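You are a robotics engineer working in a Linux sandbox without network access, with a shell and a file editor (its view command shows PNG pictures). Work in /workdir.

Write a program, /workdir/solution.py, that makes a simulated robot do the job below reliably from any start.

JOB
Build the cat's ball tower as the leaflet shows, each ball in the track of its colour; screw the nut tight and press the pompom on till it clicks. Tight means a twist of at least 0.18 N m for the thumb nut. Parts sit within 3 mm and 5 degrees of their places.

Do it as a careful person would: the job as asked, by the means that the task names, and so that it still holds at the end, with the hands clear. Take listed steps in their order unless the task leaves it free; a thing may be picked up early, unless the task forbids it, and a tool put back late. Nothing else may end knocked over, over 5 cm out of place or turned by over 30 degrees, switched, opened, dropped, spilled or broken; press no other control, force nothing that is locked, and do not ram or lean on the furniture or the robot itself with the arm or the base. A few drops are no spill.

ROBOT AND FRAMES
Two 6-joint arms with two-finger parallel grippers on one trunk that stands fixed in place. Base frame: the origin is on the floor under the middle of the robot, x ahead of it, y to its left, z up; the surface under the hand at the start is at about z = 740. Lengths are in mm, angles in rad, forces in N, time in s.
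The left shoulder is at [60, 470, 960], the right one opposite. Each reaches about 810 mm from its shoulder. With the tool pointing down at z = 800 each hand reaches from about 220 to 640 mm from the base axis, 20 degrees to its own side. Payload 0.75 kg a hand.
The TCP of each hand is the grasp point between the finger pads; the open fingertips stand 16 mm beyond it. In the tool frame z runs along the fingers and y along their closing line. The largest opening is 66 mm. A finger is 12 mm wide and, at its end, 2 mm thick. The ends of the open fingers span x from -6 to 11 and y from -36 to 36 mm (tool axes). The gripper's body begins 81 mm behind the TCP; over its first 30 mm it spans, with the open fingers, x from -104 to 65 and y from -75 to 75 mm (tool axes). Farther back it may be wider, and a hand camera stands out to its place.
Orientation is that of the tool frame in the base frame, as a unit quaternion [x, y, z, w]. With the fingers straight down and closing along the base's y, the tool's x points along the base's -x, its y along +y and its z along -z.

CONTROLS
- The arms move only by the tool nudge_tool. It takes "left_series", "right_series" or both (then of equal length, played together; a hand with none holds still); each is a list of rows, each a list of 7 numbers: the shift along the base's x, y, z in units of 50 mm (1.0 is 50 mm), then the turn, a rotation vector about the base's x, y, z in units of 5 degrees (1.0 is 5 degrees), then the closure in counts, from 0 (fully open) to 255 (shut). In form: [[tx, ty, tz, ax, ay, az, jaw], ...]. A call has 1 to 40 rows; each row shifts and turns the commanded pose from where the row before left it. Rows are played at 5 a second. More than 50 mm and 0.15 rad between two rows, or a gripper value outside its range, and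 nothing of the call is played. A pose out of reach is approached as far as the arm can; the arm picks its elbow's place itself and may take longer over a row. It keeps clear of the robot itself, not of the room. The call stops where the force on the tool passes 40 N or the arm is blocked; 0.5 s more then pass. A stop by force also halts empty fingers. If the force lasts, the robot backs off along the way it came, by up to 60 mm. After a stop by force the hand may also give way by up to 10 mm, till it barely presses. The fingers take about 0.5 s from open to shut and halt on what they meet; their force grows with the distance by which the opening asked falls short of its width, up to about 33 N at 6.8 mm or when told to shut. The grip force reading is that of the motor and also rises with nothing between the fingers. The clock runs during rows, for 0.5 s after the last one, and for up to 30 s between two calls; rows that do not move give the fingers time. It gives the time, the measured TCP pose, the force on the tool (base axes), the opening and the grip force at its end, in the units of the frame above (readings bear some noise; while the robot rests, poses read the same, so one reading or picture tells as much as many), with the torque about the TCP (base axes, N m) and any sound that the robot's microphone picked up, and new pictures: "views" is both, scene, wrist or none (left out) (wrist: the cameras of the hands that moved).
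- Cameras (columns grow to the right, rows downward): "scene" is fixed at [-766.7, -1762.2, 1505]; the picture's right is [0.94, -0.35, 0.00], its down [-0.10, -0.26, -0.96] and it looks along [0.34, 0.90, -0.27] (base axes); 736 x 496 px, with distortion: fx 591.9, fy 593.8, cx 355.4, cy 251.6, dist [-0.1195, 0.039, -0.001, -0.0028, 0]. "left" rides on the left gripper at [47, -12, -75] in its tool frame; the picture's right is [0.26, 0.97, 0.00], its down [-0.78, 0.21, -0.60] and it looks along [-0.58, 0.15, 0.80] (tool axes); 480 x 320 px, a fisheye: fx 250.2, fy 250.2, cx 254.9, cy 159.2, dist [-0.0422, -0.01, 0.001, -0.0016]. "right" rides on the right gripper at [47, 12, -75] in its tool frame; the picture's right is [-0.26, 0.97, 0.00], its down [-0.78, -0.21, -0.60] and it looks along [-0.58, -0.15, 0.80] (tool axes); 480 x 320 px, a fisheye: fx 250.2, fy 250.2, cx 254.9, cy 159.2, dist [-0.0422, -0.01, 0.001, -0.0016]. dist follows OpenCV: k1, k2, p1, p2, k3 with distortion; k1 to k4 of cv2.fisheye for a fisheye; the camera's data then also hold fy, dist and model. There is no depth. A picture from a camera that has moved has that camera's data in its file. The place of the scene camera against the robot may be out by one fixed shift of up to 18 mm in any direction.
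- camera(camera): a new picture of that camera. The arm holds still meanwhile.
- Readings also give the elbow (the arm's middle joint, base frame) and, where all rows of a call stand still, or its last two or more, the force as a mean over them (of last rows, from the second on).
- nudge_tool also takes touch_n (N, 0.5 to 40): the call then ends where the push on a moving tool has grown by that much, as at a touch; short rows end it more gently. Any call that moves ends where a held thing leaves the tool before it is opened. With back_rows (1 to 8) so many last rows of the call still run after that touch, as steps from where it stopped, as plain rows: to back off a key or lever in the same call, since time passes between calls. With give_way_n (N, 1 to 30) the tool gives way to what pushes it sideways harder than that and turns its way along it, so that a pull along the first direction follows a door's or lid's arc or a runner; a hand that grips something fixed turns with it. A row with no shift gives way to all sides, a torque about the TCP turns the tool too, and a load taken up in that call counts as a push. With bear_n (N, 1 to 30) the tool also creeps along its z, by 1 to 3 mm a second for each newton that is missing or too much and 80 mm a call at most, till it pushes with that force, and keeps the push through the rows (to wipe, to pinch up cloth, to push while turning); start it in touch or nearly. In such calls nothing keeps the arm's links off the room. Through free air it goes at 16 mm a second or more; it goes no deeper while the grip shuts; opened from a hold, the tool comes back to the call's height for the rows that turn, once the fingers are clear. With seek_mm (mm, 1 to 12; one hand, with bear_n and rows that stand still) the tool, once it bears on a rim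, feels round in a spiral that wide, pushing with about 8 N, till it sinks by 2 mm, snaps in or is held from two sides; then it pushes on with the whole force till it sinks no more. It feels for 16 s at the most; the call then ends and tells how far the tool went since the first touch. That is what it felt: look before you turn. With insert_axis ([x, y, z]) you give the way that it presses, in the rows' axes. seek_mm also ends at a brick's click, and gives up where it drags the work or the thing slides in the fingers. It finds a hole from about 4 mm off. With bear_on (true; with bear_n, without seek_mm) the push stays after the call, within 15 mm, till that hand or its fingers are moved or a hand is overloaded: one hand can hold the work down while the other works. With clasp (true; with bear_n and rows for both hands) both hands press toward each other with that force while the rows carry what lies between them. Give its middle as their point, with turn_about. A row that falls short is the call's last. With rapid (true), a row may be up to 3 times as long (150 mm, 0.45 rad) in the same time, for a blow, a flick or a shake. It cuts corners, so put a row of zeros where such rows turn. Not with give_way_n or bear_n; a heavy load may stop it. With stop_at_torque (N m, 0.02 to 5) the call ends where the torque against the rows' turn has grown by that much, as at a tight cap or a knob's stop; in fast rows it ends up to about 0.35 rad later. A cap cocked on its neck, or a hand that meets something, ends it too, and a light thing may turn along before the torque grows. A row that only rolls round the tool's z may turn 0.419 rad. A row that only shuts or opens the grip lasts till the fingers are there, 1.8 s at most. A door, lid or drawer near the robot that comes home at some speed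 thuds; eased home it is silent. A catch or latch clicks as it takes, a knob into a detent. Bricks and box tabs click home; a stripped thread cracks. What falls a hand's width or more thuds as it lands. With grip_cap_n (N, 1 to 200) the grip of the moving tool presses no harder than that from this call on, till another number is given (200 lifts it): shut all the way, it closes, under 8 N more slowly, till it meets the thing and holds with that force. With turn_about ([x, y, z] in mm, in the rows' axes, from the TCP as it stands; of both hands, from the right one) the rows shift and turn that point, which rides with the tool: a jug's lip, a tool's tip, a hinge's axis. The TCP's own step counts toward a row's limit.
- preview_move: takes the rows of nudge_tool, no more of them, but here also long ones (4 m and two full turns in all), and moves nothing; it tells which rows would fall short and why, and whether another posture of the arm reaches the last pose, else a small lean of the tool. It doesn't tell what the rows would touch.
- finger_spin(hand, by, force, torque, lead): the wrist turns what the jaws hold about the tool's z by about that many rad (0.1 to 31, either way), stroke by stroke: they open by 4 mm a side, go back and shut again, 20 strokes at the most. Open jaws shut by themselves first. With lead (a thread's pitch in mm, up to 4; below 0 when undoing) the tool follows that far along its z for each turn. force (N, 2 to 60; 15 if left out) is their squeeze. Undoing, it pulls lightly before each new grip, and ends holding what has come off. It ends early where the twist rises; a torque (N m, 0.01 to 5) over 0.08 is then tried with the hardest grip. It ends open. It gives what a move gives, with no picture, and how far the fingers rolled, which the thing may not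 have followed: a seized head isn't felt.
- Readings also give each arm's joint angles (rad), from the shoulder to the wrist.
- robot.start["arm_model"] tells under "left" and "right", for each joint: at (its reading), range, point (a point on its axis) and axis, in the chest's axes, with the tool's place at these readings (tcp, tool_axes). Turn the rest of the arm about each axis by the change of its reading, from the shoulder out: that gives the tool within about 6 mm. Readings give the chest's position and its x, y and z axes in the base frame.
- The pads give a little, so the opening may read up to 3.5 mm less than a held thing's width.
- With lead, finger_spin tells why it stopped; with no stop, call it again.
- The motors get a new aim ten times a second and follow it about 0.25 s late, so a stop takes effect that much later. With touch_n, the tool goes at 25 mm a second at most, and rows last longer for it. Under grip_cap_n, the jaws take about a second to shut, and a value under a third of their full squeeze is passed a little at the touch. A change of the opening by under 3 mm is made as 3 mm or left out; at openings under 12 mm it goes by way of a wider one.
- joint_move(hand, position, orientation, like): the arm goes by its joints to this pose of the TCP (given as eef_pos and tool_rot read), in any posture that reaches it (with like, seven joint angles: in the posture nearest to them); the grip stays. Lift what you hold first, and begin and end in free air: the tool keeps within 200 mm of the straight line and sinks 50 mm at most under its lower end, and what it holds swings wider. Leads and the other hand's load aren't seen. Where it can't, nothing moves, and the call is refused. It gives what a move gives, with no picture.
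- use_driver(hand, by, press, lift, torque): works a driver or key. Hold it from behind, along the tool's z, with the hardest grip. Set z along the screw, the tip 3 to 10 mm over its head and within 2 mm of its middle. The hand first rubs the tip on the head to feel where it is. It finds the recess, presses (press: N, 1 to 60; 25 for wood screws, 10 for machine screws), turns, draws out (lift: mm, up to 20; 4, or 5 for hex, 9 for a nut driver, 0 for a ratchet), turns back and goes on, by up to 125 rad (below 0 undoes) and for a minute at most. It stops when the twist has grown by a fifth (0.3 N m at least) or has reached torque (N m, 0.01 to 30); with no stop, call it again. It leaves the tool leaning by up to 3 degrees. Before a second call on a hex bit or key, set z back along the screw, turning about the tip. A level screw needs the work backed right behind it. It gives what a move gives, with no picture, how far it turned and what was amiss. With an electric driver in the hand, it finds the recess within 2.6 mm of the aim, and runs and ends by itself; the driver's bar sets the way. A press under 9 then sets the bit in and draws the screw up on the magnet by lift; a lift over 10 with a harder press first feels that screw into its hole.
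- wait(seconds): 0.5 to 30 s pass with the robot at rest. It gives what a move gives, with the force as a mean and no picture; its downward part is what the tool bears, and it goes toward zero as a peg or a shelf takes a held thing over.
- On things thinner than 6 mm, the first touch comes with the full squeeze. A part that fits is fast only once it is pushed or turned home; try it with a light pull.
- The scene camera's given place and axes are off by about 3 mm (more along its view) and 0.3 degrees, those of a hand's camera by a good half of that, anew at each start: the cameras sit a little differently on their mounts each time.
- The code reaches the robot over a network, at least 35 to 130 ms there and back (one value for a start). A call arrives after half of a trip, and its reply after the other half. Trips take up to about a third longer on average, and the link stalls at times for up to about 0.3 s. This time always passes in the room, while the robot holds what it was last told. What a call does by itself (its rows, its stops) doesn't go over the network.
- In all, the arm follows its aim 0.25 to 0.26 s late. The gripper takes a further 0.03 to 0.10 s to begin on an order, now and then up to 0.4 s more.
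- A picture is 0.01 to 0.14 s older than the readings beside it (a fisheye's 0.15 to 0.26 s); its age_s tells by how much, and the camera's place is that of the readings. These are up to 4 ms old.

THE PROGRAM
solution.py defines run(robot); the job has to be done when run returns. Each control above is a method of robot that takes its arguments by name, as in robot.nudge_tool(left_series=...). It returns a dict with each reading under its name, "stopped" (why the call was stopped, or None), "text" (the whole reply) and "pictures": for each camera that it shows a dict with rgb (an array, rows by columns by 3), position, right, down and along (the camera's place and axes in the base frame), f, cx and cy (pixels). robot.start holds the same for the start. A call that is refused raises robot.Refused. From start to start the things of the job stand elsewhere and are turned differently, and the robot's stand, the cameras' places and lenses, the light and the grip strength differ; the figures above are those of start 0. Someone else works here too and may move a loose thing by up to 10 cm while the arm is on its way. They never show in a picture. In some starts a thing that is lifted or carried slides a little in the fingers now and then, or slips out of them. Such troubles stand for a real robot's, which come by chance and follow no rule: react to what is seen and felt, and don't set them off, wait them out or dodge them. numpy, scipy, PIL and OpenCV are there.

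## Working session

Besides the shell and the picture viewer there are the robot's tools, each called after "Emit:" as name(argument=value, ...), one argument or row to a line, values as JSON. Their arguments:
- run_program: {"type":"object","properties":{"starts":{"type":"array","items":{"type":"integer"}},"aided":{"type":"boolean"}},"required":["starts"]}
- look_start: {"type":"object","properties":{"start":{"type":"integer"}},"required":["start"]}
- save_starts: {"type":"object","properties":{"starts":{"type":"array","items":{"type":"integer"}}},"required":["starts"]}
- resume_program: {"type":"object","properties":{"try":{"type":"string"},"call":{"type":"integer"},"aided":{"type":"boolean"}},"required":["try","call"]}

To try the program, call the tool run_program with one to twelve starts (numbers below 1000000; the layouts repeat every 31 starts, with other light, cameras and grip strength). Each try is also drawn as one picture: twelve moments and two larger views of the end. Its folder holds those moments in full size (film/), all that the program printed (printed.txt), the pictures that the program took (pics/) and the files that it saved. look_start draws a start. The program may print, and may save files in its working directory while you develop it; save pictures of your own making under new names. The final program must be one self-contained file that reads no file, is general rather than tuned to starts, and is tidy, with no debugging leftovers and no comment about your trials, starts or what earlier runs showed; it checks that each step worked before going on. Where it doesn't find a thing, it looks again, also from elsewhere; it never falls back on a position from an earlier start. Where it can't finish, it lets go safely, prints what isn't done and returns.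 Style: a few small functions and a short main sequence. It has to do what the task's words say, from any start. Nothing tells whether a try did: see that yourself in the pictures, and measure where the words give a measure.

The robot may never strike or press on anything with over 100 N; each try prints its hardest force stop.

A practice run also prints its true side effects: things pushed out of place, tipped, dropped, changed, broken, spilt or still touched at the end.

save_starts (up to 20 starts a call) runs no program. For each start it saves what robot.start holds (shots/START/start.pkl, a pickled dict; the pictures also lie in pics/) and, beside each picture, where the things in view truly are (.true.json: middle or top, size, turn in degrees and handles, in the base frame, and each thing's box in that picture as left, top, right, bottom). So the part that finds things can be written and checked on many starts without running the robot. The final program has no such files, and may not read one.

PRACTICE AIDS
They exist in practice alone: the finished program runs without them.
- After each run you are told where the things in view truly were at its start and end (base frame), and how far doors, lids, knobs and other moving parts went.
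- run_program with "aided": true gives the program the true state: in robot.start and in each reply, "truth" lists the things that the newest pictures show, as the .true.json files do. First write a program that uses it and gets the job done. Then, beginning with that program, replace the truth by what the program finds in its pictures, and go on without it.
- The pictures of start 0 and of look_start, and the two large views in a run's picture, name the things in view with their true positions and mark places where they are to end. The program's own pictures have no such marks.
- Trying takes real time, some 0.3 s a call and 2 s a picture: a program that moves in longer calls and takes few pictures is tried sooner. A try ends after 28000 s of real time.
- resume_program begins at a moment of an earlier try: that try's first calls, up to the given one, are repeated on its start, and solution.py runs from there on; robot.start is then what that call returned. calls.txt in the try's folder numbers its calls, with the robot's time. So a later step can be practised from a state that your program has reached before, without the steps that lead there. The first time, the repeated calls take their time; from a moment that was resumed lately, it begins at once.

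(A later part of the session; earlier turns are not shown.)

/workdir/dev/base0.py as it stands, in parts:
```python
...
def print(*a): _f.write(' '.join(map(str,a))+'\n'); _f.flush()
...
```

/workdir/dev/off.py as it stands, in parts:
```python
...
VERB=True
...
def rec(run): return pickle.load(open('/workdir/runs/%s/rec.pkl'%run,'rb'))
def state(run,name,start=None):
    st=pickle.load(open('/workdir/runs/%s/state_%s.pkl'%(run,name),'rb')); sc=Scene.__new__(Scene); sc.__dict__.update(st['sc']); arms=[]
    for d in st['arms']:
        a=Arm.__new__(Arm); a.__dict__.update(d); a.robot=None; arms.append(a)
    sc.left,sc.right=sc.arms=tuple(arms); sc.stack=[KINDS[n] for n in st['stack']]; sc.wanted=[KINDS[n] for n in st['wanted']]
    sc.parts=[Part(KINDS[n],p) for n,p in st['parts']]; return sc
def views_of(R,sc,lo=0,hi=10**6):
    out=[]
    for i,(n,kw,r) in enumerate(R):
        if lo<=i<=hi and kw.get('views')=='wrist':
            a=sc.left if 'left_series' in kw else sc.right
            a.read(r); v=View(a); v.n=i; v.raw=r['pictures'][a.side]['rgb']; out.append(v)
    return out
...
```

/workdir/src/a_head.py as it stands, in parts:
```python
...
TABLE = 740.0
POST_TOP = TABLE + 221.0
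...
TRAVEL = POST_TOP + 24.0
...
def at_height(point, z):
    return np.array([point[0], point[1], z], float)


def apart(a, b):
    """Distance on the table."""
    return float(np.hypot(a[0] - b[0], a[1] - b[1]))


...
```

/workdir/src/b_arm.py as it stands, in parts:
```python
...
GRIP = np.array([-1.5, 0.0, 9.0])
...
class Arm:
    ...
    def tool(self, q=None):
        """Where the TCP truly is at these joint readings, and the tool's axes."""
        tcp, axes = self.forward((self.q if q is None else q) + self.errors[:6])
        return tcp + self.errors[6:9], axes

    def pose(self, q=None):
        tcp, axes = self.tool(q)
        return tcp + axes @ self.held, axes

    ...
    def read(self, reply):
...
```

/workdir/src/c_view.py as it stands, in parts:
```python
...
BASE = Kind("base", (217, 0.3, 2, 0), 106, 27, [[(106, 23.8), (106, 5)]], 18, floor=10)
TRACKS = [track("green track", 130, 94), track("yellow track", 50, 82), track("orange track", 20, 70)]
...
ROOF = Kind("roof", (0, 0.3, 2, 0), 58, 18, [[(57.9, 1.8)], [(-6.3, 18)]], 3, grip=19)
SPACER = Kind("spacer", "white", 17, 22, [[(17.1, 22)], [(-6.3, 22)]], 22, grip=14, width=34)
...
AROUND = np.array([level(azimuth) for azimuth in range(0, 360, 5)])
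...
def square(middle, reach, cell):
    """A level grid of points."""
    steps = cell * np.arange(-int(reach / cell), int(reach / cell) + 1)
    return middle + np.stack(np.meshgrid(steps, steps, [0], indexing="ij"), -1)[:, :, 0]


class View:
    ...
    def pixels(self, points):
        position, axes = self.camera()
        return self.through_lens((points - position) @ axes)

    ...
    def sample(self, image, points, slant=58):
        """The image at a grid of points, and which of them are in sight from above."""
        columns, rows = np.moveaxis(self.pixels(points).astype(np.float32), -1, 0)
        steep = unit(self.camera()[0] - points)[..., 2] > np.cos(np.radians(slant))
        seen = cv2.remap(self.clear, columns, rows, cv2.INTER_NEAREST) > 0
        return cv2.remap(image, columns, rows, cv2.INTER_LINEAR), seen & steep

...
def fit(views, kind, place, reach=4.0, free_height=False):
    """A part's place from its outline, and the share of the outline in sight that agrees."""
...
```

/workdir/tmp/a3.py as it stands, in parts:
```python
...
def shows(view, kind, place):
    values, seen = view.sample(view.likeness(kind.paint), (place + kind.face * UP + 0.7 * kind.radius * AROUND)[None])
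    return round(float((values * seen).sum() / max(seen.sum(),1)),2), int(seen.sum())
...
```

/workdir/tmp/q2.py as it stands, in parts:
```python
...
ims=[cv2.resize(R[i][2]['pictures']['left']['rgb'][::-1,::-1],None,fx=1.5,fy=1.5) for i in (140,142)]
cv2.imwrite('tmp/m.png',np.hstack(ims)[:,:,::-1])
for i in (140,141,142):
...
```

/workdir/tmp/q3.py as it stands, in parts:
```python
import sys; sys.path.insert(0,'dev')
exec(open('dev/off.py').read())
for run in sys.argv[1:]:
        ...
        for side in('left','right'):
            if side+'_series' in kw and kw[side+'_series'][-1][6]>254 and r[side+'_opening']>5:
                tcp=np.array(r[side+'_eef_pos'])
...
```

```bash
cd /workdir && grep -v "cand" runs/028_start16/out.txt | grep -v "  turn \|  truth \[[0-9 ]" | cut -c1-200 | grep -n "MISHAP\|STUCK\|inhand\|closed\|#\|^spacer\|^orange\|^green\|^yellow\|^roof\|^nut\|CLEAR\|put\|teaser\|carry" | cut -c1-190 | head -130
```

```text
4:spacer [(0.14, 'left'), (0.16, 'left'), (0.38, 'left')]
13:  closed 32.5
14:  inhand [-0.48 -0.88  0.07]
15:  carry 39 [42, 42, 42, 42, 42, 42, 42, 42, 42, 42, 42, 42, 42, 226, 230, 230] True
16:  inhand [-1.02 -0.68  0.65] 32.5
37:  closed 30.4
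38:  carry 31 [42, 42, 42, 42, 42, 42, 42, 42, 42, 42, 42, 42, 42, 42, 42] True
41:green track [(0.41, 'left'), (1.07, 'left')]
50:  closed 29.3
51:  inhand [ 0.28 -0.94 -0.1 ]
52:  carry 31 [235, 235, 235, 235, 235, 235, 235, 235, 235, 235, 235, 235] True
53:  inhand [-0.44 -0.96  0.77] 29.3
66:spacer [(0.16, 'left'), (0.52, 'left'), (0.56, 'right')]
75:  closed 32.2
76:  inhand [-0.6  -0.37  0.6 ]
77:  carry 34 [42, 42, 42, 42, 42, 42, 42, 42, 74, 78, 78, 226, 230, 230] True
78:  inhand [-1.35 -0.37  0.61] 31.9
91:green ball right 6.818617411758712 40 30
99:  closed 30.2
100:  carry 26 [42, 42, 46, 46, 46, 46, 46, 46, 46, 74, 78, 78] True
103:yellow track [(0.28, 'right'), (0.56, 'right')]
112:  closed 28.7
113:  inhand [ 1.08 -1.2   0.88]
114:  carry 32 [235, 235, 235, 235, 235, 235, 235, 235, 235, 235, 235, 235] True
115:  inhand [ 1.53 -0.28 -0.46] 28.7
120:  STUCK 0.8 0 [ -0.18   0.4  924.42] [-4.7 -3.8  5.9]
123:  STUCK 1.8 0 [ -1.75  -0.42 922.76] [-3.6 -4.   6.9]
127:  STUCK 1.2 1.8 [ -0.27   1.24 922.95] [-3.6 -3.2 12.3]
136:spacer [(0.56, 'right'), (0.84, 'right'), (0.98, 'left')]
146:  closed 32.5
147:  inhand [ 2.4   0.58 -2.29]
148:  carry 23 [42, 42, 106, 118, 118, 118, 226, 230] True
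149:  inhand [ 2.43  0.84 -2.63] 32.5
154:  STUCK 0.8 0 [ -0.62  -0.74 927.23] [-1.8 -3.   6.4]
157:  STUCK 1.8 0 [ -1.11   0.07 926.15] [-4.9 -2.8  8.4]
160:  STUCK 1.2 1.8 [ -1.02   0.65 925.59] [-5.4 -6.2  9.8]
163:  STUCK 1.2 -1.8 [ -1.78   0.73 925.11] [-3.8 -6.3  7.4]
166:  STUCK -1.2 0 [  1.31   4.14 927.33] [-5.8 -6.  11.7]
167:MISHAP the spacer did not go over the post
168:  carry 22 [228, 228, 228, 228, 228, 228, 228] False
173:  put [1.93 1.29 1.06] [-1.8 -1.6  9.5]
177:spacer [(0.6, 'right'), (0.82, 'right'), (0.98, 'left')]
186:  closed 32.2
187:  inhand [ 2.46  0.63 -2.78]
188:  carry 23 [42, 42, 106, 118, 118, 118, 226, 230] True
189:  inhand [ 2.48  1.33 -3.11] 32.2
191:  STUCK 0.8 0 [  0.36   0.25 960.08] [-3.3 -4.6  9.1]
194:  STUCK 1.8 0 [  0.71   1.61 960.5 ] [-0.6 -2.4 12.1]
199:  STUCK 1.2 1.8 [  0.24  -0.06 927.45] [-6.9 -5.9  9.3]
202:  STUCK 1.2 -1.8 [ -0.94   0.68 926.87] [-5.2 -5.8  7.4]
204:  STUCK -1.2 0 [  0.68   2.34 928.15] [-5.3 -4.2  6.1]
205:MISHAP the spacer did not go over the post
206:  carry 22 [230, 230, 230, 230, 230, 230, 230] False
210:  put [3.54 0.02 1.21] [2.6 0.3 6.1]
214:spacer [(0.48, 'right'), (0.76, 'right'), (0.93, 'left')]
223:  closed 32.8
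224:  inhand [ 2.2  -0.41 -2.47]
225:  carry 24 [42, 42, 78, 118, 118, 118, 226, 230, 230] True
226:  inhand [ 1.98 -1.3  -2.52] 32.8
228:  STUCK 0.8 0 [  1.36   1.5  961.15] [-2.2 -0.4  5.2]
233:  STUCK 1.8 0 [ -1.15   0.33 927.12] [-1.  -0.1  6.2]
236:  STUCK 1.2 1.8 [ -1.14  -0.29 926.72] [-3.9 -1.2  5.6]
245:yellow ball right 2.6078877224878054 20 30
253:  closed 30.4
254:  carry 25 [42, 42, 42, 42, 42, 42, 58, 70, 114, 118, 118] True
257:orange track [(0.21, 'right'), (0.31, 'right')]
267:  closed 28.4
268:  inhand [ 1.18 -1.29 -1.47]
269:  carry 25 [235, 235, 235, 235, 235, 235, 235, 235, 235] True
270:  inhand [ 1.56 -0.87 -1.54] 28.4
275:  STUCK 0.8 0 [ -0.39   0.73 926.4 ] [-6.2 -5.2  9.3]
278:  STUCK 1.8 0 [ -1.2    0.61 925.09] [-4.2 -1.4  8.5]
281:  STUCK 1.2 1.8 [ -0.65   0.91 925.76] [-6.9 -1.8  8.4]
284:  STUCK 1.2 -1.8 [ -0.77   0.65 925.44] [-5.5 -0.3  7.6]
287:  STUCK -1.2 0 [  1.87   1.28 926.63] [-9.  -3.5  7.6]
288:MISHAP the orange track did not go over the post
289:  carry 25 [232, 232, 232, 232, 232, 232, 232, 232, 232] True
292:  put [2.32 1.26 2.71] [-3.8 -2.5  8.5]
296:orange track [(0.21, 'right'), (0.29, 'right')]
306:  closed 28.4
307:  inhand [ 1.42 -1.31 -1.03]
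308:  carry 25 [235, 235, 235, 235, 235, 235, 235, 235, 235] True
309:  inhand [ 1.58 -0.63 -1.72] 28.4
311:  STUCK 0.8 0 [  2.31   0.66 960.68] [-1.4 -1.3  6.6]
316:  STUCK 1.8 0 [ -1.63   0.73 925.73] [-5.4 -5.4  6. ]
319:  STUCK 1.2 1.8 [ -0.59   0.65 926.23] [-6.  -1.1  8.1]
322:  STUCK 1.2 -1.8 [ -1.7    1.22 925.18] [-4.9 -3.8  7.7]
325:  STUCK -1.2 0 [  0.7    3.41 927.08] [-8.3 -4.7 10. ]
326:MISHAP the orange track did not go over the post
327:  carry 25 [232, 232, 232, 232, 232, 232, 232, 232, 232] True
330:  put [1.19 1.63 0.35] [-0.8 -1.7  1.1]
334:orange track [(0.21, 'right'), (0.3, 'right')]
343:  closed 28.4
344:  inhand [ 1.11 -1.41 -1.4 ]
345:  carry 25 [235, 235, 235, 235, 235, 235, 235, 235, 235] True
346:  inhand [ 1.5  -1.14 -5.67] 28.4
356:spacer [(0.29, 'right'), (0.97, 'left')]
365:  closed 32.8
366:  inhand [ 1.86  0.49 -2.79]
367:  carry 27 [42, 42, 74, 114, 158, 162, 162, 202, 230, 230] True
368:  inhand [ 2.15  0.14 -3.31] 32.8
373:  STUCK 0.8 0 [ -0.55   1.38 927.62] [-5.5 -4.3  9. ]
377:  STUCK 1.8 0 [ -1.     2.19 926.13] [-4.5 -2.3 10.8]
380:  STUCK 1.2 1.8 [ -1.08   2.5  925.79] [-5.8 -4.5 10.8]
388:orange ball right 2.518493775906579 40 30
396:  closed 30.4
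397:  carry 33 [42, 42, 42, 42, 42, 42, 42, 42, 42, 66, 110, 154, 158, 162, 162] True
400:roof [(0.25, 'left'), (0.26, 'left'), (0.34, 'right')]
409:  closed 28.4
410:  inhand [-0.37 -1.1   0.39]
411:  carry 24 [235, 235, 235, 235, 235, 235, 235, 235] True
412:  inhand [ 0.04 -1.29 -0.43] 28.4
422:nut [(1.07, 'right'), (4.2, 'right')]
431:  closed 30.7
432:  inhand [-0.38  1.15 -2.2 ]
433:  carry 37 [42, 42, 42, 42, 42, 42, 42, 42, 42, 78, 122, 162, 206, 206, 230, 230] True
434:  inhand [ 1.42  0.13 -1.59] 30.7
452:  teaser [ 749.09 -364.71  740.  ] [ 761.17 -309.26  740.  ] 56.748163443319825 77.70892068171253 [('pompom teaser', [748.0, -346.0, 752.0], 77.0, 91)]
454:turn teaser 1.6642526612112858 cap 13 0.2848939620945197 44 -95 [ 503.03 -285.16  740.  ] 82.9376387131588
455:MISHAP the cap is no longer where it was
462:  teaser [ 669.01 -294.31  740.  ] [ 725.84 -287.54  740.  ] 57.23377469731652 6.795982247146525 [('pompom teaser', [691.0, -299.0, 751.0], -79.0, 91)]
464:turn teaser 1.284985801269067 cap 0 0.05148015300383037 30 24 [ 520.88 -303.    740.  ] -124.8773579910138
472:  closed 27.3
473:  carry 74 [162, 162, 162, 162, 162, 162, 162, 162, 162, 162, 162, 162, 162, 162, 162, 162, 162] False
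474:   #1192 nudge_tool 2815.6 stopped in row 7 (right hand): the held thing left the tool; the commanded pose is now the measured one ['stopped in row 7 (right hand): the held thing left th
475:MISHAP the right arm was stopped
482:  teaser [ 655.53 -383.8   740.  ] [ 701.25 -350.33  740.  ] 56.66614675041781 36.20947568319041 [('pompom teaser', [672.0, -376.0, 751.0], -49.0, 91)]
484:turn teaser 1.2626340775838778 cap 13 0.17513284703754478 30 -88 [ 547.84 -330.18  740.  ] 117.78307844818632
492:  closed 20.3
493:  carry 76 [42, 42, 102, 106, 106, 106, 106, 106, 106, 106, 106, 106, 106, 106, 106, 106, 106, 106, 106] True
```

```bash
cd /workdir && cat > tmp/q4.py <<'E'
import sys; sys.path.insert(0,'dev')
exec(open('dev/off.py').read())
rows=[]
for run in ['028_start16','028_start5']:
    R=rec(run); sc=state(run,'roof'); ims=[]
    for v in views_of(R,sc,45,700):
        a=v.arm; a.q=v.q; a.held=GRIP; p=a.pose(v.q)[0]; op=R[v.n][2][a.side+'_opening']
        if apart(p,sc.base)<8 and p[2]>POST_TOP+10 and (op>60 or len(ims)%5==1):
            c=v.pixels(at_height(sc.base,POST_TOP)); x,y=c.round().astype(int)
            im=cv2.resize(v.raw[y-40:y+40,x-40:x+40],None,fx=3,fy=3,interpolation=cv2.INTER_CUBIC)
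            for q in v.pixels(at_height(sc.base,POST_TOP)+4*AROUND[::9]): cv2.circle(im,tuple((((q-[x-40,y-40])+.5)*3).astype(int).tolist()),1,(255,0,0),-1)
            im=np.ascontiguousarray(im[::-1,::-1]); cv2.putText(im,'%d %s'%(v.n,a.side),(3,14),0,.5,(255,255,0),1); ims.append(im)
    ims=ims[:12]; rows+=[np.hstack(ims[:6]),np.hstack(ims[6:])]
cv2.imwrite('tmp/m.png',np.vstack(rows)[:,:,::-1])
E
python tmp/q4.py
```

```text
(no output)
```

View /workdir/tmp/m.png

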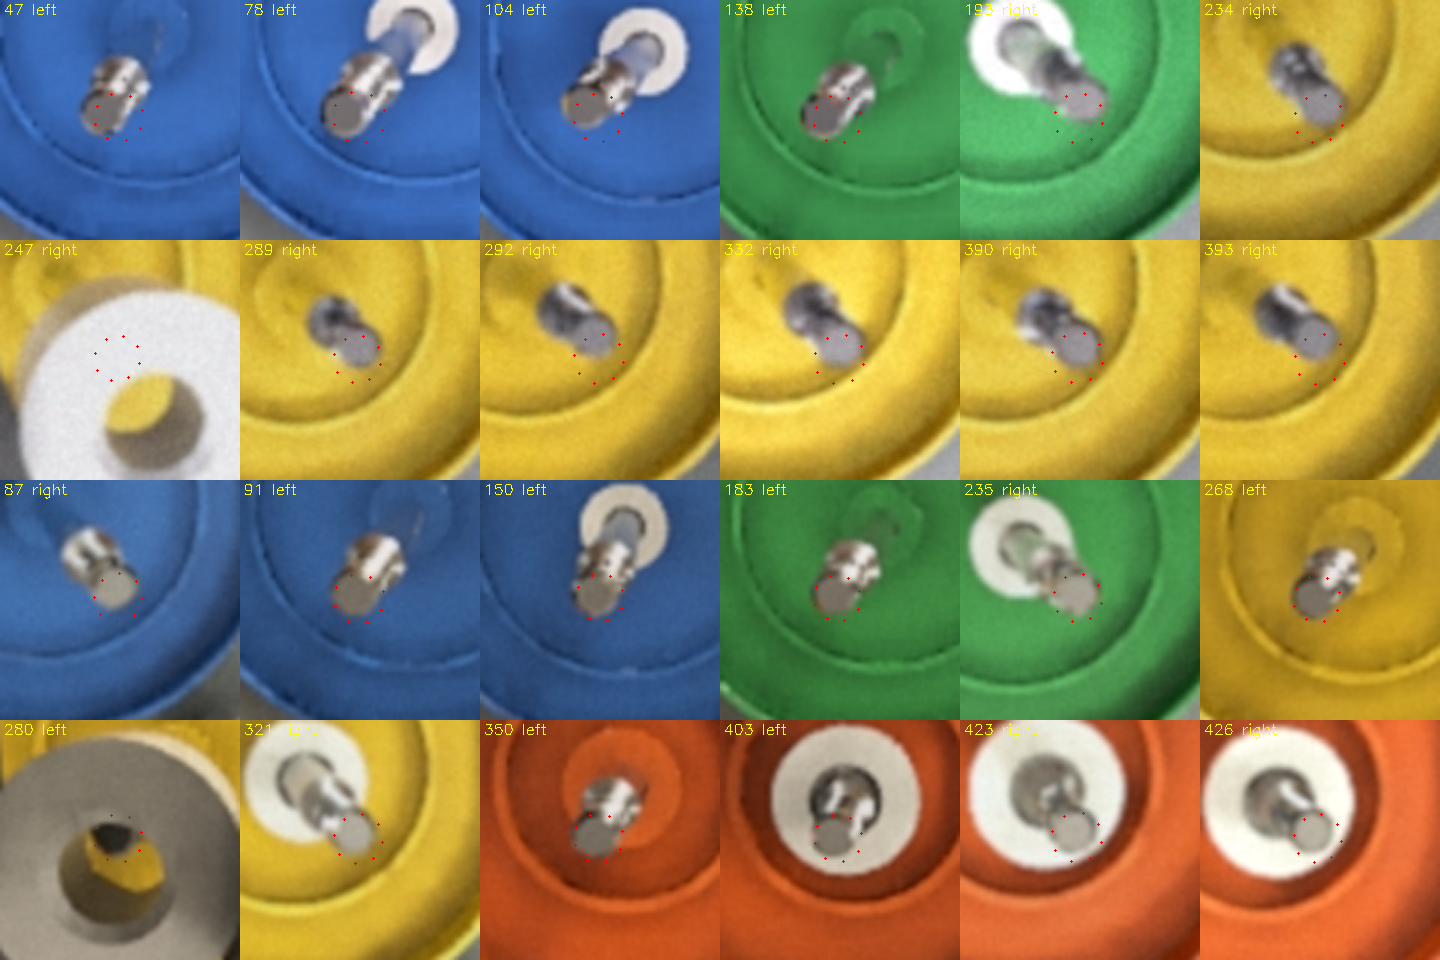

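```bash
cd /workdir && cat > tmp/q5.py <<'E'
import sys; sys.path.insert(0,'dev')
exec(open('dev/off.py').read())
for run in sys.argv[1:]:
    R=rec(run); sc=state(run,'survey'); prev={}; out=[]; n_c=0
    for i,(n,kw,r) in enumerate(R):
        for a in sc.arms:
            side=a.side
            if side+'_series' not in kw: continue
            rows=kw[side+'_series']
            if rows[-1][6]>254:
                a.read(r); tcp,ax=a.tool()
                if prev.get(side) and r[side+'_opening']<5: out.append((i,prev[side][0][:9],'LOST',r['stopped'] and r['stopped'][:18],len(rows),int(tcp[2]))); prev[side]=None; continue
                c=[t for t in r.get('truth') or [] if 'centre' in t and np.linalg.norm(np.array(t['centre'])-tcp)<45 and 'base' not in t['name']]
                if c and r[side+'_opening']>5:
                    t=min(c,key=lambda t:np.linalg.norm(np.array(t['centre'])-tcp))
                    rel=ax.T@(np.array(t['centre'])-tcp)
                    if prev.get(side) and prev[side][0]==t['name'] and len(rows)>15:
                        d=rel-prev[side][1]; n_c+=1
                        if np.linalg.norm(d)>3.0 or (abs(t['tilt']-prev[side][2])>2 and 'ball' not in t['name'] and 'teaser' not in t['name']): out.append((i,t['name'][:9],d.round(1).tolist(),t['tilt'],prev[side][3],r[side+'_opening']))
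                    prev[side]=(t['name'],rel,t['tilt'],r[side+'_opening'])
            else: prev[side]=None
    print(run,n_c,out)
E
python tmp/q5.py 028_start10 028_start16 028_start5 028_start2 028_start13 028_start19 028_start22 028_start28 027_start2 027_start0 027_start9 027_start11 027_start5 027_start13
```

```text
028_start10 3 [(120, 'blue ball', [0.4, 3.1, -0.5], 10, 30.4, 30.4), (141, 'green tra', [3.1, -2.3, 4.5], 17, 29.4, 28.7), (154, 'green tra', 'LOST', 'stopped in row 6 (', 6, 900)]
028_start16 46 [(59, 'tower spa', [1.6, 4.0, 1.3], 2, 32.5, 32.5), (92, 'blue ball', [-4.9, -5.3, -3.5], 10, 30.4, 30.4), (150, 'tower spa', [2.5, 3.0, 1.1], 2, 32.2, 31.9), (204, 'yellow tr', [3.6, 0.8, -0.4], 1, 28.7, 28.7), (246, 'tower spa', [-2.2, 2.0, -1.1], 0, 32.5, 32.5), (275, 'tower spa', [3.6, -1.2, 1.5], 7, 32.2, 32.2), (343, 'tower spa', [-3.6, 2.7, -0.9], 1, 32.2, 32.2), (377, 'tower spa', [3.0, -1.4, 0.9], 6, 32.2, 32.2), (449, 'tower spa', [-0.8, 6.2, 1.5], 1, 32.8, 32.8), (492, 'yellow ba', [-3.0, -3.5, -4.3], 11, 30.4, 30.4), (518, 'orange tr', [0.2, 4.2, 1.2], 2, 28.4, 28.4), (544, 'orange tr', [-2.5, -2.9, 1.0], 4, 28.4, 28.4), (615, 'orange tr', [-0.2, 3.0, 1.1], 1, 28.4, 28.4), (648, 'orange tr', [0.6, -3.3, -0.6], 4, 28.4, 28.4), (714, 'orange tr', [-1.7, 3.4, 3.6], 1, 28.4, 28.4), (746, 'tower spa', [-4.0, 3.7, -1.4], 1, 32.8, 32.8), (842, 'thumb nut', [-10.8, 7.2, -9.5], 1, 30.7, 30.7), (858, 'thumb nut', [-2.8, -10.2, 3.4], 0, 30.2, 30.2), (865, 'thumb nut', [-3.3, -10.1, 2.7], 0, 30.4, 30.4), (870, 'thumb nut', [-3.6, -10.3, 3.0], 0, 31.0, 31.0), (876, 'thumb nut', [-2.4, -10.0, 3.9], 0, 30.4, 30.4), (881, 'thumb nut', [-3.6, -10.1, 2.6], 0, 30.7, 30.7), (886, 'thumb nut', [-3.5, -10.1, 2.8], 0, 31.0, 31.0), (891, 'thumb nut', [-2.7, -10.2, 3.5],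 0, 30.4, 30.2), (896, 'thumb nut', [-3.5, -10.2, 2.8], 0, 30.7, 30.4), (904, 'thumb nut', [-3.5, -10.0, 2.9], 0, 31.0, 31.0), (909, 'thumb nut', [-3.5, -10.3, 3.2], 0, 30.4, 30.4), (916, 'thumb nut', [-2.8, -9.7, 3.9], 0, 30.4, 30.4), (927, 'thumb nut', [-3.5, -10.1, 3.1], 0, 31.0, 31.0), (938, 'thumb nut', [-3.6, -10.3, 2.7], 0, 30.7, 30.4), (946, 'thumb nut', [-2.8, -9.7, 4.0], 0, 30.2, 30.2), (952, 'thumb nut', [-2.6, -10.4, 2.0], 0, 31.0, 31.0), (960, 'thumb nut', [-3.4, -10.5, 2.9], 0, 30.7, 30.7), (967, 'thumb nut', [-3.4, -10.7, 3.1], 0, 30.2, 30.2), (973, 'thumb nut', [-2.8, -10.1, 4.0], 0, 30.7, 30.7), (979, 'thumb nut', [-3.1, -10.9, 2.6], 0, 30.7, 30.7), (984, 'thumb nut', [-2.6, -10.3, 2.4], 0, 30.2, 30.2), (991, 'thumb nut', [-2.6, -9.9, 2.2], 0, 30.7, 30.7), (997, 'thumb nut', [-2.0, -10.6, 3.0], 0, 30.7, 30.7), (1008, 'thumb nut', [-2.9, -10.1, 3.0], 0, 30.2, 30.2), (1192, 'pompom te', 'LOST', 'stopped in row 7 (', 40, 919), (1261, 'pompom te', [-9.4, -16.2, -6.5], 89, 20.3, 20.3), (1280, 'pompom te', 'LOST', 'stopped in row 7 (', 30, 929), (1348, 'pompom te', [8.4, -10.3, -5.2], 1, 23.2, 23.2)]
028_start5 34 [(140, 'blue ball', [-0.2, -2.9, -1.5], 9, 30.4, 30.4), (414, 'tower roo', 'LOST', 'stopped in row 3 (', 24, 827), (532, 'thumb nut', [1.6, -3.0, -2.6], 0, 30.4, 30.4), (537, 'thumb nut', [1.6, -2.7, -2.6], 0, 30.4, 30.4), (542, 'thumb nut', [2.4, -2.9, -1.9], 0, 30.9, 30.9), (547, 'thumb nut', [1.7, -2.7, -2.7], 0, 30.4, 30.4), (552, 'thumb nut', [1.3, -2.9, -2.6], 0, 30.4, 30.4), (559, 'thumb nut', [2.4, -2.5, -1.8], 0, 30.9, 30.9), (565, 'thumb nut', [1.5, -3.1, -2.1], 0, 30.2, 30.2), (573, 'thumb nut', [1.4, -2.9, -2.4], 0, 30.4, 30.4), (579, 'thumb nut', [2.5, -2.4, -1.8], 0, 30.9, 30.9), (585, 'thumb nut', [1.6, -3.0, -2.1], 0, 30.2, 30.0), (593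, 'thumb nut', [2.2, -2.6, -1.7], 0, 30.7, 30.4), (603, 'thumb nut', [1.9, -2.7, -2.5], 0, 30.9, 30.9), (608, 'thumb nut', [1.5, -2.6, -2.4], 0, 30.2, 30.2), (613, 'thumb nut', [2.1, -2.7, -1.9], 0, 30.7, 30.4), (619, 'thumb nut', [1.5, -2.7, -2.5], 0, 30.7, 30.7), (624, 'thumb nut', [2.0, -2.6, -3.0], 0, 30.0, 30.0), (635, 'thumb nut', [3.0, -2.5, -2.1], 0, 30.7, 30.7), (641, 'thumb nut', [2.0, -2.6, -3.2], 0, 30.9, 30.9), (746, 'pompom te', [2.2, 2.0, 0.8], 91, 22.9, 22.9)]
028_start2 32 [(61, 'tower spa', [-2.7, -1.6, -1.6], 9, 32.8, 32.8), (97, 'blue ball', [0.5, 7.3, -0.5], 0, 30.2, 30.2), (117, 'green tra', [-3.6, -1.5, -0.1], 1, 29.5, 29.2), (187, 'green bal', [5.1, 3.1, 3.5], 1, 30.2, 30.2), (235, 'tower spa', [-1.1, -0.7, 1.3], 4, 32.0, 32.0), (260, 'yellow ba', [0.7, 7.7, -0.1], 1, 30.2, 30.2), (313, 'tower spa', [4.5, 0.4, 5.4], 0, 32.8, 32.8), (356, 'tower roo', [3.2, -0.4, 3.7], 1, 28.4, 28.4), (387, 'thumb nut', [0.7, 6.1, -0.2], 1, 31.0, 31.0), (413, 'thumb nut', [-9.0, 3.8, 8.4], 0, 30.2, 30.2), (419, 'thumb nut', [-9.5, 3.6, 8.7], 0, 31.0, 30.6), (428, 'thumb nut', [-9.1, 3.5, 9.5], 0, 31.0, 31.0), (436, 'thumb nut', [-9.7, 3.8, 8.9], 0, 30.2, 30.2), (445, 'thumb nut', [-10.0, 3.7, 8.8], 0, 30.6, 30.6), (450, 'thumb nut', [-9.1, 4.2, 9.5], 0, 31.0, 31.0), (455, 'thumb nut', [-9.7, 4.0, 8.8], 0, 30.2, 30.2), (460, 'thumb nut', [-9.2, 3.6, 9.6], 0, 30.6, 30.6), (465, 'thumb nut', [-9.1, 4.5, 8.5], 0, 31.0, 31.0), (470, 'thumb nut', [-9.7, 4.0, 8.8], 0, 30.2, 30.2), (476, 'thumb nut', [-9.2, 4.4, 9.4], 0, 30.6, 30.6), (482, 'thumb nut', [-9.1, 4.4, 8.0], 0, 31.0, 31.0), (487, 'thumb nut', [-9.1, 3.4, 7.9], 0, 30.2, 30.2), (492, 'thumb nut', [-8.5, 3.7, 8.7], 0, 30.6, 30.6), (497, 'thumb nut', [-8.9, 3.2, 7.9], 0, 31.0, 31.0), (502, 'thumb nut', [-9.0, 3.3,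 8.3], 0, 30.2, 30.2), (507, 'thumb nut', [-8.6, 3.2, 8.7], 0, 30.6, 30.6), (515, 'thumb nut', [-9.1, 3.2, 8.2], 0, 31.0, 31.0), (634, 'pompom te', [-2.8, -3.8, -2.6], 1, 23.0, 23.0)]
028_start13 38 [(89, 'tower spa', [-5.3, -3.8, -5.4], 1, 32.8, 32.8), (142, 'tower spa', [0.1, 3.9, 1.0], 2, 31.9, 31.9), (174, 'blue ball', [1.1, -6.4, -1.5], 10, 30.4, 30.4), (196, 'green tra', [-3.4, 2.5, 4.2], 1, 28.4, 28.4), (266, 'green bal', [-0.8, -3.8, -1.8], 10, 30.4, 30.4), (313, 'tower spa', [-1.8, 4.5, -1.8], 2, 31.9, 31.9), (341, 'yellow ba', [-2.6, -6.4, -3.4], 10, 30.4, 30.4), (393, 'tower spa', [0.1, 3.4, -1.0], 0, 32.2, 32.2), (425, 'orange ba', [-4.5, -8.3, -3.6], 0, 30.4, 30.4), (473, 'thumb nut', [1.8, -8.0, 2.2], 0, 30.7, 30.7), (491, 'thumb nut', [-2.8, -10.5, 2.8], 0, 30.2, 29.9), (499, 'thumb nut', [-2.9, -10.0, 2.3], 0, 30.4, 30.4), (504, 'thumb nut', [-2.1, -10.4, 2.7], 0, 30.7, 30.7), (509, 'thumb nut', [-3.0, -10.5, 2.1], 0, 30.2, 30.2), (514, 'thumb nut', [-3.2, -10.0, 2.4], 0, 30.4, 30.4), (519, 'thumb nut', [-2.8, -10.2, 2.7], 0, 30.7, 30.7), (530, 'thumb nut', [-1.8, -10.0, 2.7], 0, 30.2, 30.2), (536, 'thumb nut', [-3.0, -10.2, 2.3], 0, 30.4, 30.4), (541, 'thumb nut', [-2.9, -10.3, 2.2], 0, 30.7, 30.7), (546, 'thumb nut', [-2.1, -10.3, 2.8], 0, 30.4, 30.2), (551, 'thumb nut', [-2.4, -10.2, 2.2], 0, 30.4, 30.2), (556, 'thumb nut', [-2.8, -10.2, 2.4], 0, 30.7, 30.7), (561, 'thumb nut', [-2.7, -10.1, 2.1], 0, 30.2, 30.2), (566, 'thumb nut', [-1.7, -10.0, 2.6], 0, 30.4, 30.2), (571, 'thumb nut', [-2.6, -10.3, 2.0], 0, 30.7, 30.7), (576, 'thumb nut', [-2.1, -9.7, 1.4], 0, 30.2, 30.4), (581, 'thumb nut', [-2.7, -9.7, 2.4], 0, 30.4, 30.2), (587, 'thumb nut', [-1.8, -9.9, 3.0], 0, 30.7, 30.7), (594, 'thumb nut', [-2.4, -9.7, 1.8], 0, 30.2, 30.2), (602, 'thumb nut',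 [-2.6, -9.5, 1.9], 0, 30.4, 30.4), (607, 'thumb nut', [-2.0, -9.9, 2.6], 0, 30.7, 30.7), (612, 'thumb nut', [-1.9, -9.6, 1.7], 0, 30.2, 30.2), (617, 'thumb nut', [-2.6, -10.0, 2.1], 0, 30.7, 30.4), (716, 'pompom te', 'LOST', 'stopped in row 5 (', 40, 882), (785, 'pompom te', [7.1, -7.3, -1.1], 8, 22.6, 22.6)]
028_start19 34 [(654, 'pompom te', [2.6, 0.2, 1.6], 91, 20.2, 20.2), (680, 'pompom te', [-2.2, -2.7, 0.2], 1, 22.8, 22.8)]
028_start22 34 [(59, 'tower spa', [-3.1, -2.7, -0.5], 1, 32.0, 32.0), (95, 'blue ball', [2.5, 3.7, 3.8], 10, 30.3, 30.3), (182, 'green bal', [6.8, 4.4, 4.5], 9, 30.3, 30.3), (268, 'yellow ba', [3.3, 3.7, 3.3], 9, 30.3, 30.3), (288, 'orange tr', [-0.2, -3.0, 0.2], 2, 28.6, 28.6), (321, 'tower spa', [2.7, -2.8, 1.8], 1, 32.3, 32.3), (401, 'thumb nut', [3.4, 4.6, 6.9], 2, 29.9, 29.9), (419, 'thumb nut', [0.4, 11.5, -0.8], 0, 30.9, 30.9), (425, 'thumb nut', [0.8, 11.6, -1.8], 0, 30.3, 30.3), (430, 'thumb nut', [1.4, 11.0, -0.8], 0, 30.6, 30.6), (441, 'thumb nut', [1.1, 10.8, -1.5], 0, 30.6, 30.6), (447, 'thumb nut', [1.5, 10.9, -0.6], 0, 30.3, 29.9), (452, 'thumb nut', [0.5, 11.6, -1.4], 0, 30.6, 30.6), (458, 'thumb nut', [0.5, 11.3, -1.2], 0, 30.6, 30.6), (463, 'thumb nut', [1.3, 11.9, -1.3], 0, 30.3, 30.3), (470, 'thumb nut', [1.4, 10.7, -2.6], 0, 30.9, 30.9), (477, 'thumb nut', [1.2, 10.9, -2.0], 0, 30.3, 30.3), (482, 'thumb nut', [1.6, 10.8, -1.2], 0, 30.6, 30.3), (487, 'thumb nut', [1.3, 10.9, -1.8], 0, 30.9, 30.9), (492, 'thumb nut', [1.5, 11.1, -1.9], 0, 30.3, 30.3), (497, 'thumb nut', [2.0, 11.0, -1.1], 0, 30.6, 30.6), (502, 'thumb nut', [1.0, 11.3, -1.9], 0, 30.9, 30.6), (507, 'thumb nut', [1.3, 11.0, -2.2], 0, 30.3, 30.3), (514, 'thumb nut', [1.9, 11.4, -1.5], 0, 30.6, 30.6), (519, 'thumb nut', [1.5, 11.0, -1.9], 0, 30.6, 30.6), (623, 'pompom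 te', [-15.0, 3.5, -1.8], 120, 20.1, 20.1), (624, 'pompom te', [10.3, -7.1, 0.1], 92, 20.1, 20.1), (644, 'pompom te', [-8.6, -4.6, 1.9], 1, 23.1, 23.1)]
028_start28 33 [(61, 'tower spa', [0.9, 4.4, 1.5], 4, 32.7, 32.7), (95, 'blue ball', [3.2, -3.2, 0.1], 10, 30.4, 30.4), (148, 'tower spa', [-0.5, 3.0, -0.6], 7, 32.7, 32.7), (179, 'green bal', [-1.1, 4.5, 0.6], 10, 30.4, 30.4), (260, 'yellow ba', [-1.8, 2.5, -0.9], 10, 30.4, 30.4), (327, 'orange tr', [-0.3, 4.4, -0.2], 1, 28.9, 28.9), (355, 'tower spa', [-1.5, 2.7, -0.5], 0, 31.9, 31.9), (379, 'orange ba', [-4.8, 0.8, -1.1], 8, 30.4, 30.4), (433, 'thumb nut', [3.3, -0.6, 2.2], 1, 30.8, 30.8), (452, 'thumb nut', [-5.3, -4.6, 3.5], 0, 30.0, 30.0), (457, 'thumb nut', [-5.9, -5.0, 3.5], 0, 30.8, 30.8), (462, 'thumb nut', [-5.2, -5.1, 4.5], 0, 30.8, 30.8), (469, 'thumb nut', [-5.8, -4.9, 3.7], 0, 30.0, 30.0), (475, 'thumb nut', [-5.7, -4.9, 3.8], 0, 30.8, 30.8), (480, 'thumb nut', [-5.6, -4.9, 4.4], 0, 30.4, 30.4), (487, 'thumb nut', [-5.9, -5.0, 3.6], 0, 30.4, 30.4), (495, 'thumb nut', [-5.8, -4.5, 3.7], 0, 30.8, 30.8), (500, 'thumb nut', [-5.6, -5.2, 3.4], 0, 30.4, 30.4), (506, 'thumb nut', [-6.0, -5.0, 3.7], 0, 30.4, 30.0), (511, 'thumb nut', [-4.9, -5.4, 4.1], 0, 30.8, 30.8), (516, 'thumb nut', [-5.8, -5.1, 3.5], 0, 30.4, 30.4), (521, 'thumb nut', [-5.9, -5.3, 3.4], 0, 30.4, 30.4), (526, 'thumb nut', [-5.4, -5.1, 4.3], 0, 30.8, 30.8), (537, 'thumb nut', [-6.1, -4.7, 3.8], 0, 30.0, 30.0), (542, 'thumb nut', [-6.0, -4.8, 3.6], 0, 30.8, 30.8), (547, 'thumb nut', [-5.4, -5.0, 4.3], 0, 30.8, 30.8), (553, 'thumb nut', [-5.8, -4.7, 3.5], 0, 30.0, 30.0), (653, 'pompom te', [3.7, -3.4, 3.9], 90, 20.1, 20.1), (672, 'pompom te', [3.3, -10.9, -3.6], 1, 22.8, 22.8)]
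027_start2 9 [(59, 'tower spa', 'LOST', 'stopped in row 17 ', 40, 1023), (210, 'blue ball', [-0.7, 6.7, -1.4], 0, 30.2, 30.2), (230, 'green tra', [-0.3, -3.6, 0.9], 1, 29.2, 29.2), (265, 'tower spa', 'LOST', 'stopped in row 7 (', 28, 945), (378, 'yellow tr', [1.6, 3.6, 1.5], 1, 29.2, 29.2), (442, 'yellow ba', [0.8, 8.7, 0.1], 0, 30.2, 30.2)]
027_start0 36 [(59, 'tower spa', [0.5, -1.7, 3.2], 1, 31.9, 31.9), (100, 'blue ball', [-2.8, 3.3, -2.1], 10, 30.4, 30.4), (154, 'tower spa', [-0.0, -2.1, 2.4], 1, 32.6, 32.6), (194, 'green bal', [-2.4, -0.8, -1.8], 10, 30.4, 30.4), (336, 'tower spa', [0.6, -3.1, 0.3], 1, 32.3, 32.1), (417, 'thumb nut', [-3.0, 1.4, -4.5], 0, 30.8, 30.8), (435, 'thumb nut', [-1.2, -2.8, 0.8], 0, 30.1, 30.1), (441, 'thumb nut', [-0.9, -3.8, 0.7], 0, 30.8, 30.8), (449, 'thumb nut', [-0.7, -3.4, 1.8], 0, 30.6, 30.6), (455, 'thumb nut', [-1.3, -3.8, 0.8], 0, 30.1, 30.1), (460, 'thumb nut', [-1.3, -4.0, 0.4], 0, 30.8, 30.8), (467, 'thumb nut', [-1.2, -4.0, 1.1], 0, 30.6, 30.4), (475, 'thumb nut', [-1.6, -4.2, 1.2], 0, 30.4, 30.1), (481, 'thumb nut', [-0.5, -3.7, 1.6], 0, 30.8, 30.8), (486, 'thumb nut', [-2.0, -4.6, 1.5], 0, 30.4, 30.1), (495, 'thumb nut', [-1.5, -3.0, 1.1], 0, 30.6, 30.6), (500, 'thumb nut', [-0.7, -4.7, 1.5], 0, 30.8, 30.8), (507, 'thumb nut', [-1.4, -3.7, 0.7], 0, 29.9, 29.9), (516, 'thumb nut', [-1.7, -4.4, 1.2], 0, 30.8, 30.8), (522, 'thumb nut', [-0.7, -4.4, 1.6], 0, 30.6, 30.6), (528, 'thumb nut', [-1.6, -4.4, 0.7], 0, 30.1, 30.1), (533, 'thumb nut', [-2.1, -4.3, 1.7], 0, 30.8, 30.8), (541, 'thumb nut', [-1.3, -3.7, 2.3], 0, 30.1, 30.1), (547, 'thumb nut', [-2.2, -3.6, 1.7], 0, 30.6, 30.4), (651, 'pompom te', [2.9, -3.1, 2.1], 97, 20.5, 20.5), (798, 'pompom te', [3.1, 0.7, -0.2], 2, 22.9, 22.9)]
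027_start9 36 [(939, 'pompom te', [2.3, -3.2, 1.2], 82, 20.2, 20.2)]
027_start11 36 [(328, 'yellow tr', [2.2, -1.7, 2.6], 2, 28.6, 28.4), (585, 'thumb nut', [3.7, 2.7, -2.2], 0, 30.6, 30.6), (592, 'thumb nut', [3.3, 2.5, -2.0], 0, 30.0, 30.0), (598, 'thumb nut', [3.8, 2.7, -1.1], 0, 30.8, 30.8), (604, 'thumb nut', [3.3, 2.7, -2.0], 0, 30.4, 30.4), (609, 'thumb nut', [3.4, 2.8, -1.9], 0, 30.2, 30.0), (614, 'thumb nut', [3.8, 2.7, -0.8], 0, 30.8, 30.8), (619, 'thumb nut', [3.5, 2.5, -2.1], 0, 30.4, 30.2), (624, 'thumb nut', [4.1, 2.5, -1.1], 0, 30.4, 30.4), (630, 'thumb nut', [3.8, 2.4, -2.1], 0, 30.8, 30.8), (635, 'thumb nut', [3.7, 2.4, -1.9], 0, 30.0, 30.0), (640, 'thumb nut', [3.9, 2.4, -1.2], 0, 30.4, 30.4), (645, 'thumb nut', [3.5, 2.5, -2.0], 0, 30.8, 30.8), (651, 'thumb nut', [3.4, 2.3, -2.0], 0, 30.0, 30.0), (656, 'thumb nut', [3.3, 2.0, -0.8], 0, 30.8, 30.8), (661, 'thumb nut', [2.4, 2.6, -1.9], 0, 30.6, 30.6), (666, 'thumb nut', [2.1, 2.7, -1.7], 0, 30.0, 30.0), (671, 'thumb nut', [2.6, 2.6, -0.6], 0, 30.8, 30.8), (676, 'thumb nut', [2.4, 2.6, -1.5], 0, 30.4, 30.4), (818, 'pompom te', [-1.1, 3.6, 0.3], 8, 22.8, 22.8)]
027_start5 36 [(134, 'blue ball', [2.4, -2.1, -1.1], 20, 30.4, 30.4), (477, 'thumb nut', [2.0, -3.1, -2.8], 0, 30.9, 30.9), (486, 'thumb nut', [1.1, -3.3, -2.3], 0, 30.4, 30.4), (497, 'thumb nut', [2.0, -2.7, -2.4], 0, 30.2, 30.2), (503, 'thumb nut', [0.6, -2.0, -2.4], 0, 30.9, 30.9), (509, 'thumb nut', [0.9, -2.2, -1.9], 0, 30.4, 30.2), (553, 'thumb nut', [1.5, -2.9, -2.5], 0, 30.9, 30.9), (559, 'thumb nut', [2.1, -2.9, -1.9], 0, 30.4, 30.4), (593, 'thumb nut', [1.4, -1.6, -2.4], 0, 30.4, 30.4), (620, 'thumb nut', [1.7, -1.9, -2.4], 0, 30.4, 30.2), (719, 'pompom te', [1.9, 2.0, 1.5], 98, 20.4, 20.4)]
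027_start13 15 [(122, 'tower spa', [-1.8, -3.7, -2.3], 1, 32.5, 32.5), (205, 'tower spa', [1.7, 2.3, 0.9], 0, 32.2, 31.9), (240, 'blue ball', [-0.7, -6.8, -2.1], 10, 30.4, 30.4), (328, 'green bal', [1.4, -3.5, -1.5], 10, 30.4, 30.4), (387, 'tower spa', [-3.0, 5.3, -1.3], 2, 31.9, 31.9), (415, 'yellow ba', [1.0, -5.5, -1.7], 9, 30.4, 30.4), (496, 'orange ba', [-4.1, -9.1, -3.0], 0, 30.4, 30.4)]
```

```bash
cd /workdir && cp -r src tmp/src_028 && cat > tmp/tip.py <<'E'
def find_tip(view, guess, reach=6.0):
    """The middle of the post's flat tip, an even disc with an edge all round, and how clearly it shows."""
    points = square(at_height(guess, POST_TOP), reach, 0.25)
    flat = points.reshape(-1, 1, 3)
    middle, inner, outer = (view.sample(view.rgb, flat + radius * AROUND[::2])[0] for radius in (2.0, 3.4, 4.6))
    even = middle.mean(1, keepdims=True)
    score = (np.sqrt(np.linalg.norm(outer - inner, axis=2)).mean(1)
             - np.sqrt(np.linalg.norm(middle - even, axis=2)).mean(1) - np.linalg.norm(inner - even, axis=2).mean(1))
    return flat[score.argmax(), 0], score.max(), score.reshape(points.shape[:2])
E
cat > tmp/q6.py <<'E'
import sys; sys.path.insert(0,'dev')
exec(open('dev/off.py').read()); exec(open('tmp/tip.py').read()); VERB=False
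order=[SPACER,TRACKS[0],SPACER,TRACKS[1],SPACER,TRACKS[2],SPACER,ROOF]
ims=[]
for run in sys.argv[1:]:
    R=rec(run); sc=state(run,'roof'); out={'left':[],'right':[]}
    for v in views_of(R,sc,45,900):
        a=v.arm; a.held=GRIP; p=a.pose(v.q)[0]; op=R[v.n][2][a.side+'_opening']
        if apart(p,sc.base)<12 and abs(p[2]-TRAVEL)<8 and op>40:
            best=None
            for st,k in ((0,BASE),(49,TRACKS[0]),(91,TRACKS[1]),(133,TRACKS[2]),(175,ROOF)):
                pl,sh=fit([v],k,at_height(sc.base,TABLE+st),8)
                if sh>0.6: best=pl
            if best is None: continue
            t,s,m=find_tip(v,best); g=square(at_height(best,POST_TOP),6,.25); sec=m[np.linalg.norm(g-t,axis=2)>1.6].max()
            out[a.side].append(np.r_[(t-best)[:2],s,sec])
            if s<0.2 or s-sec<0.1:
                x,y=v.pixels(t).round().astype(int); im=cv2.resize(v.raw[y-25:y+25,x-25:x+25],None,fx=3,fy=3,interpolation=cv2.INTER_CUBIC)
                for q in v.pixels(t+4*AROUND[::9]): cv2.circle(im,tuple((((q-[x-25,y-25])+.5)*3).astype(int).tolist()),1,(255,0,0),-1)
                cv2.putText(im,'%s %d %.2f'%(run[9:],v.n,s),(3,14),0,.45,(255,255,0),1); ims.append(im)
    for s,o in out.items():
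        if o: o=np.array(o); print(run,s,len(o),'med',np.median(o[:,:2],0),'sd',o[:,:2].std(0),'score min %.2f med %.2f margin min %.2f'%(o[:,2].min(),np.median(o[:,2]),(o[:,2]-o[:,3]).min()))
print(len(ims)); ims=ims[:36]
while len(ims)%9: ims.append(ims[0]*0)
if ims: cv2.imwrite('tmp/m.png',np.vstack([np.hstack(ims[i:i+9]) for i in range(0,len(ims),9)])[:,:,::-1])
E
time python tmp/q6.py 028_start16 028_start5 028_start2 028_start13 028_start19 028_start22 028_start28
```

```text
028_start16 left 6 med [-0.5  -0.38] sd [0.17 0.42] score min 0.17 med 0.24 margin min 0.12
028_start16 right 19 med [-1.25 -0.75] sd [1.64 1.79] score min 0.07 med 0.12 margin min 0.01
028_start5 left 9 med [-0.25  0.25] sd [2.16 2.36] score min 0.03 med 0.10 margin min 0.02
028_start5 right 8 med [-0.75  0.5 ] sd [2.1  3.22] score min 0.00 med 0.08 margin min 0.00
028_start2 left 9 med [-0.75  0.25] sd [0.43 0.2 ] score min 0.13 med 0.18 margin min 0.04
028_start2 right 5 med [-0.5  -0.75] sd [0.29 0.5 ] score min 0.08 med 0.10 margin min 0.04
028_start13 left 6 med [-0.25  0.  ] sd [0.17 0.25] score min 0.17 med 0.24 margin min 0.13
028_start13 right 7 med [ 0.25 -1.25] sd [0.61 0.72] score min 0.12 med 0.22 margin min 0.06
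028_start19 left 8 med [-1.25 -0.38] sd [2.41 0.35] score min 0.06 med 0.10 margin min 0.01
028_start19 right 5 med [ 0.   -1.25] sd [0.42 0.32] score min 0.10 med 0.22 margin min 0.05
028_start22 left 7 med [-0.25 -0.25] sd [1.4  0.91] score min 0.02 med 0.13 margin min 0.02
028_start22 right 5 med [ 1.   -1.25] sd [0.72 0.51] score min 0.12 med 0.16 margin min 0.00
028_start28 left 8 med [-0.75  0.75] sd [2.37 1.73] score min 0.05 med 0.11 margin min 0.01
028_start28 right 5 med [-1.25  0.  ] sd [0.56 0.56] score min 0.09 med 0.13 margin min 0.03
80
real	0m27.934s
user	0m26.998s
sys	0m1.469s
```

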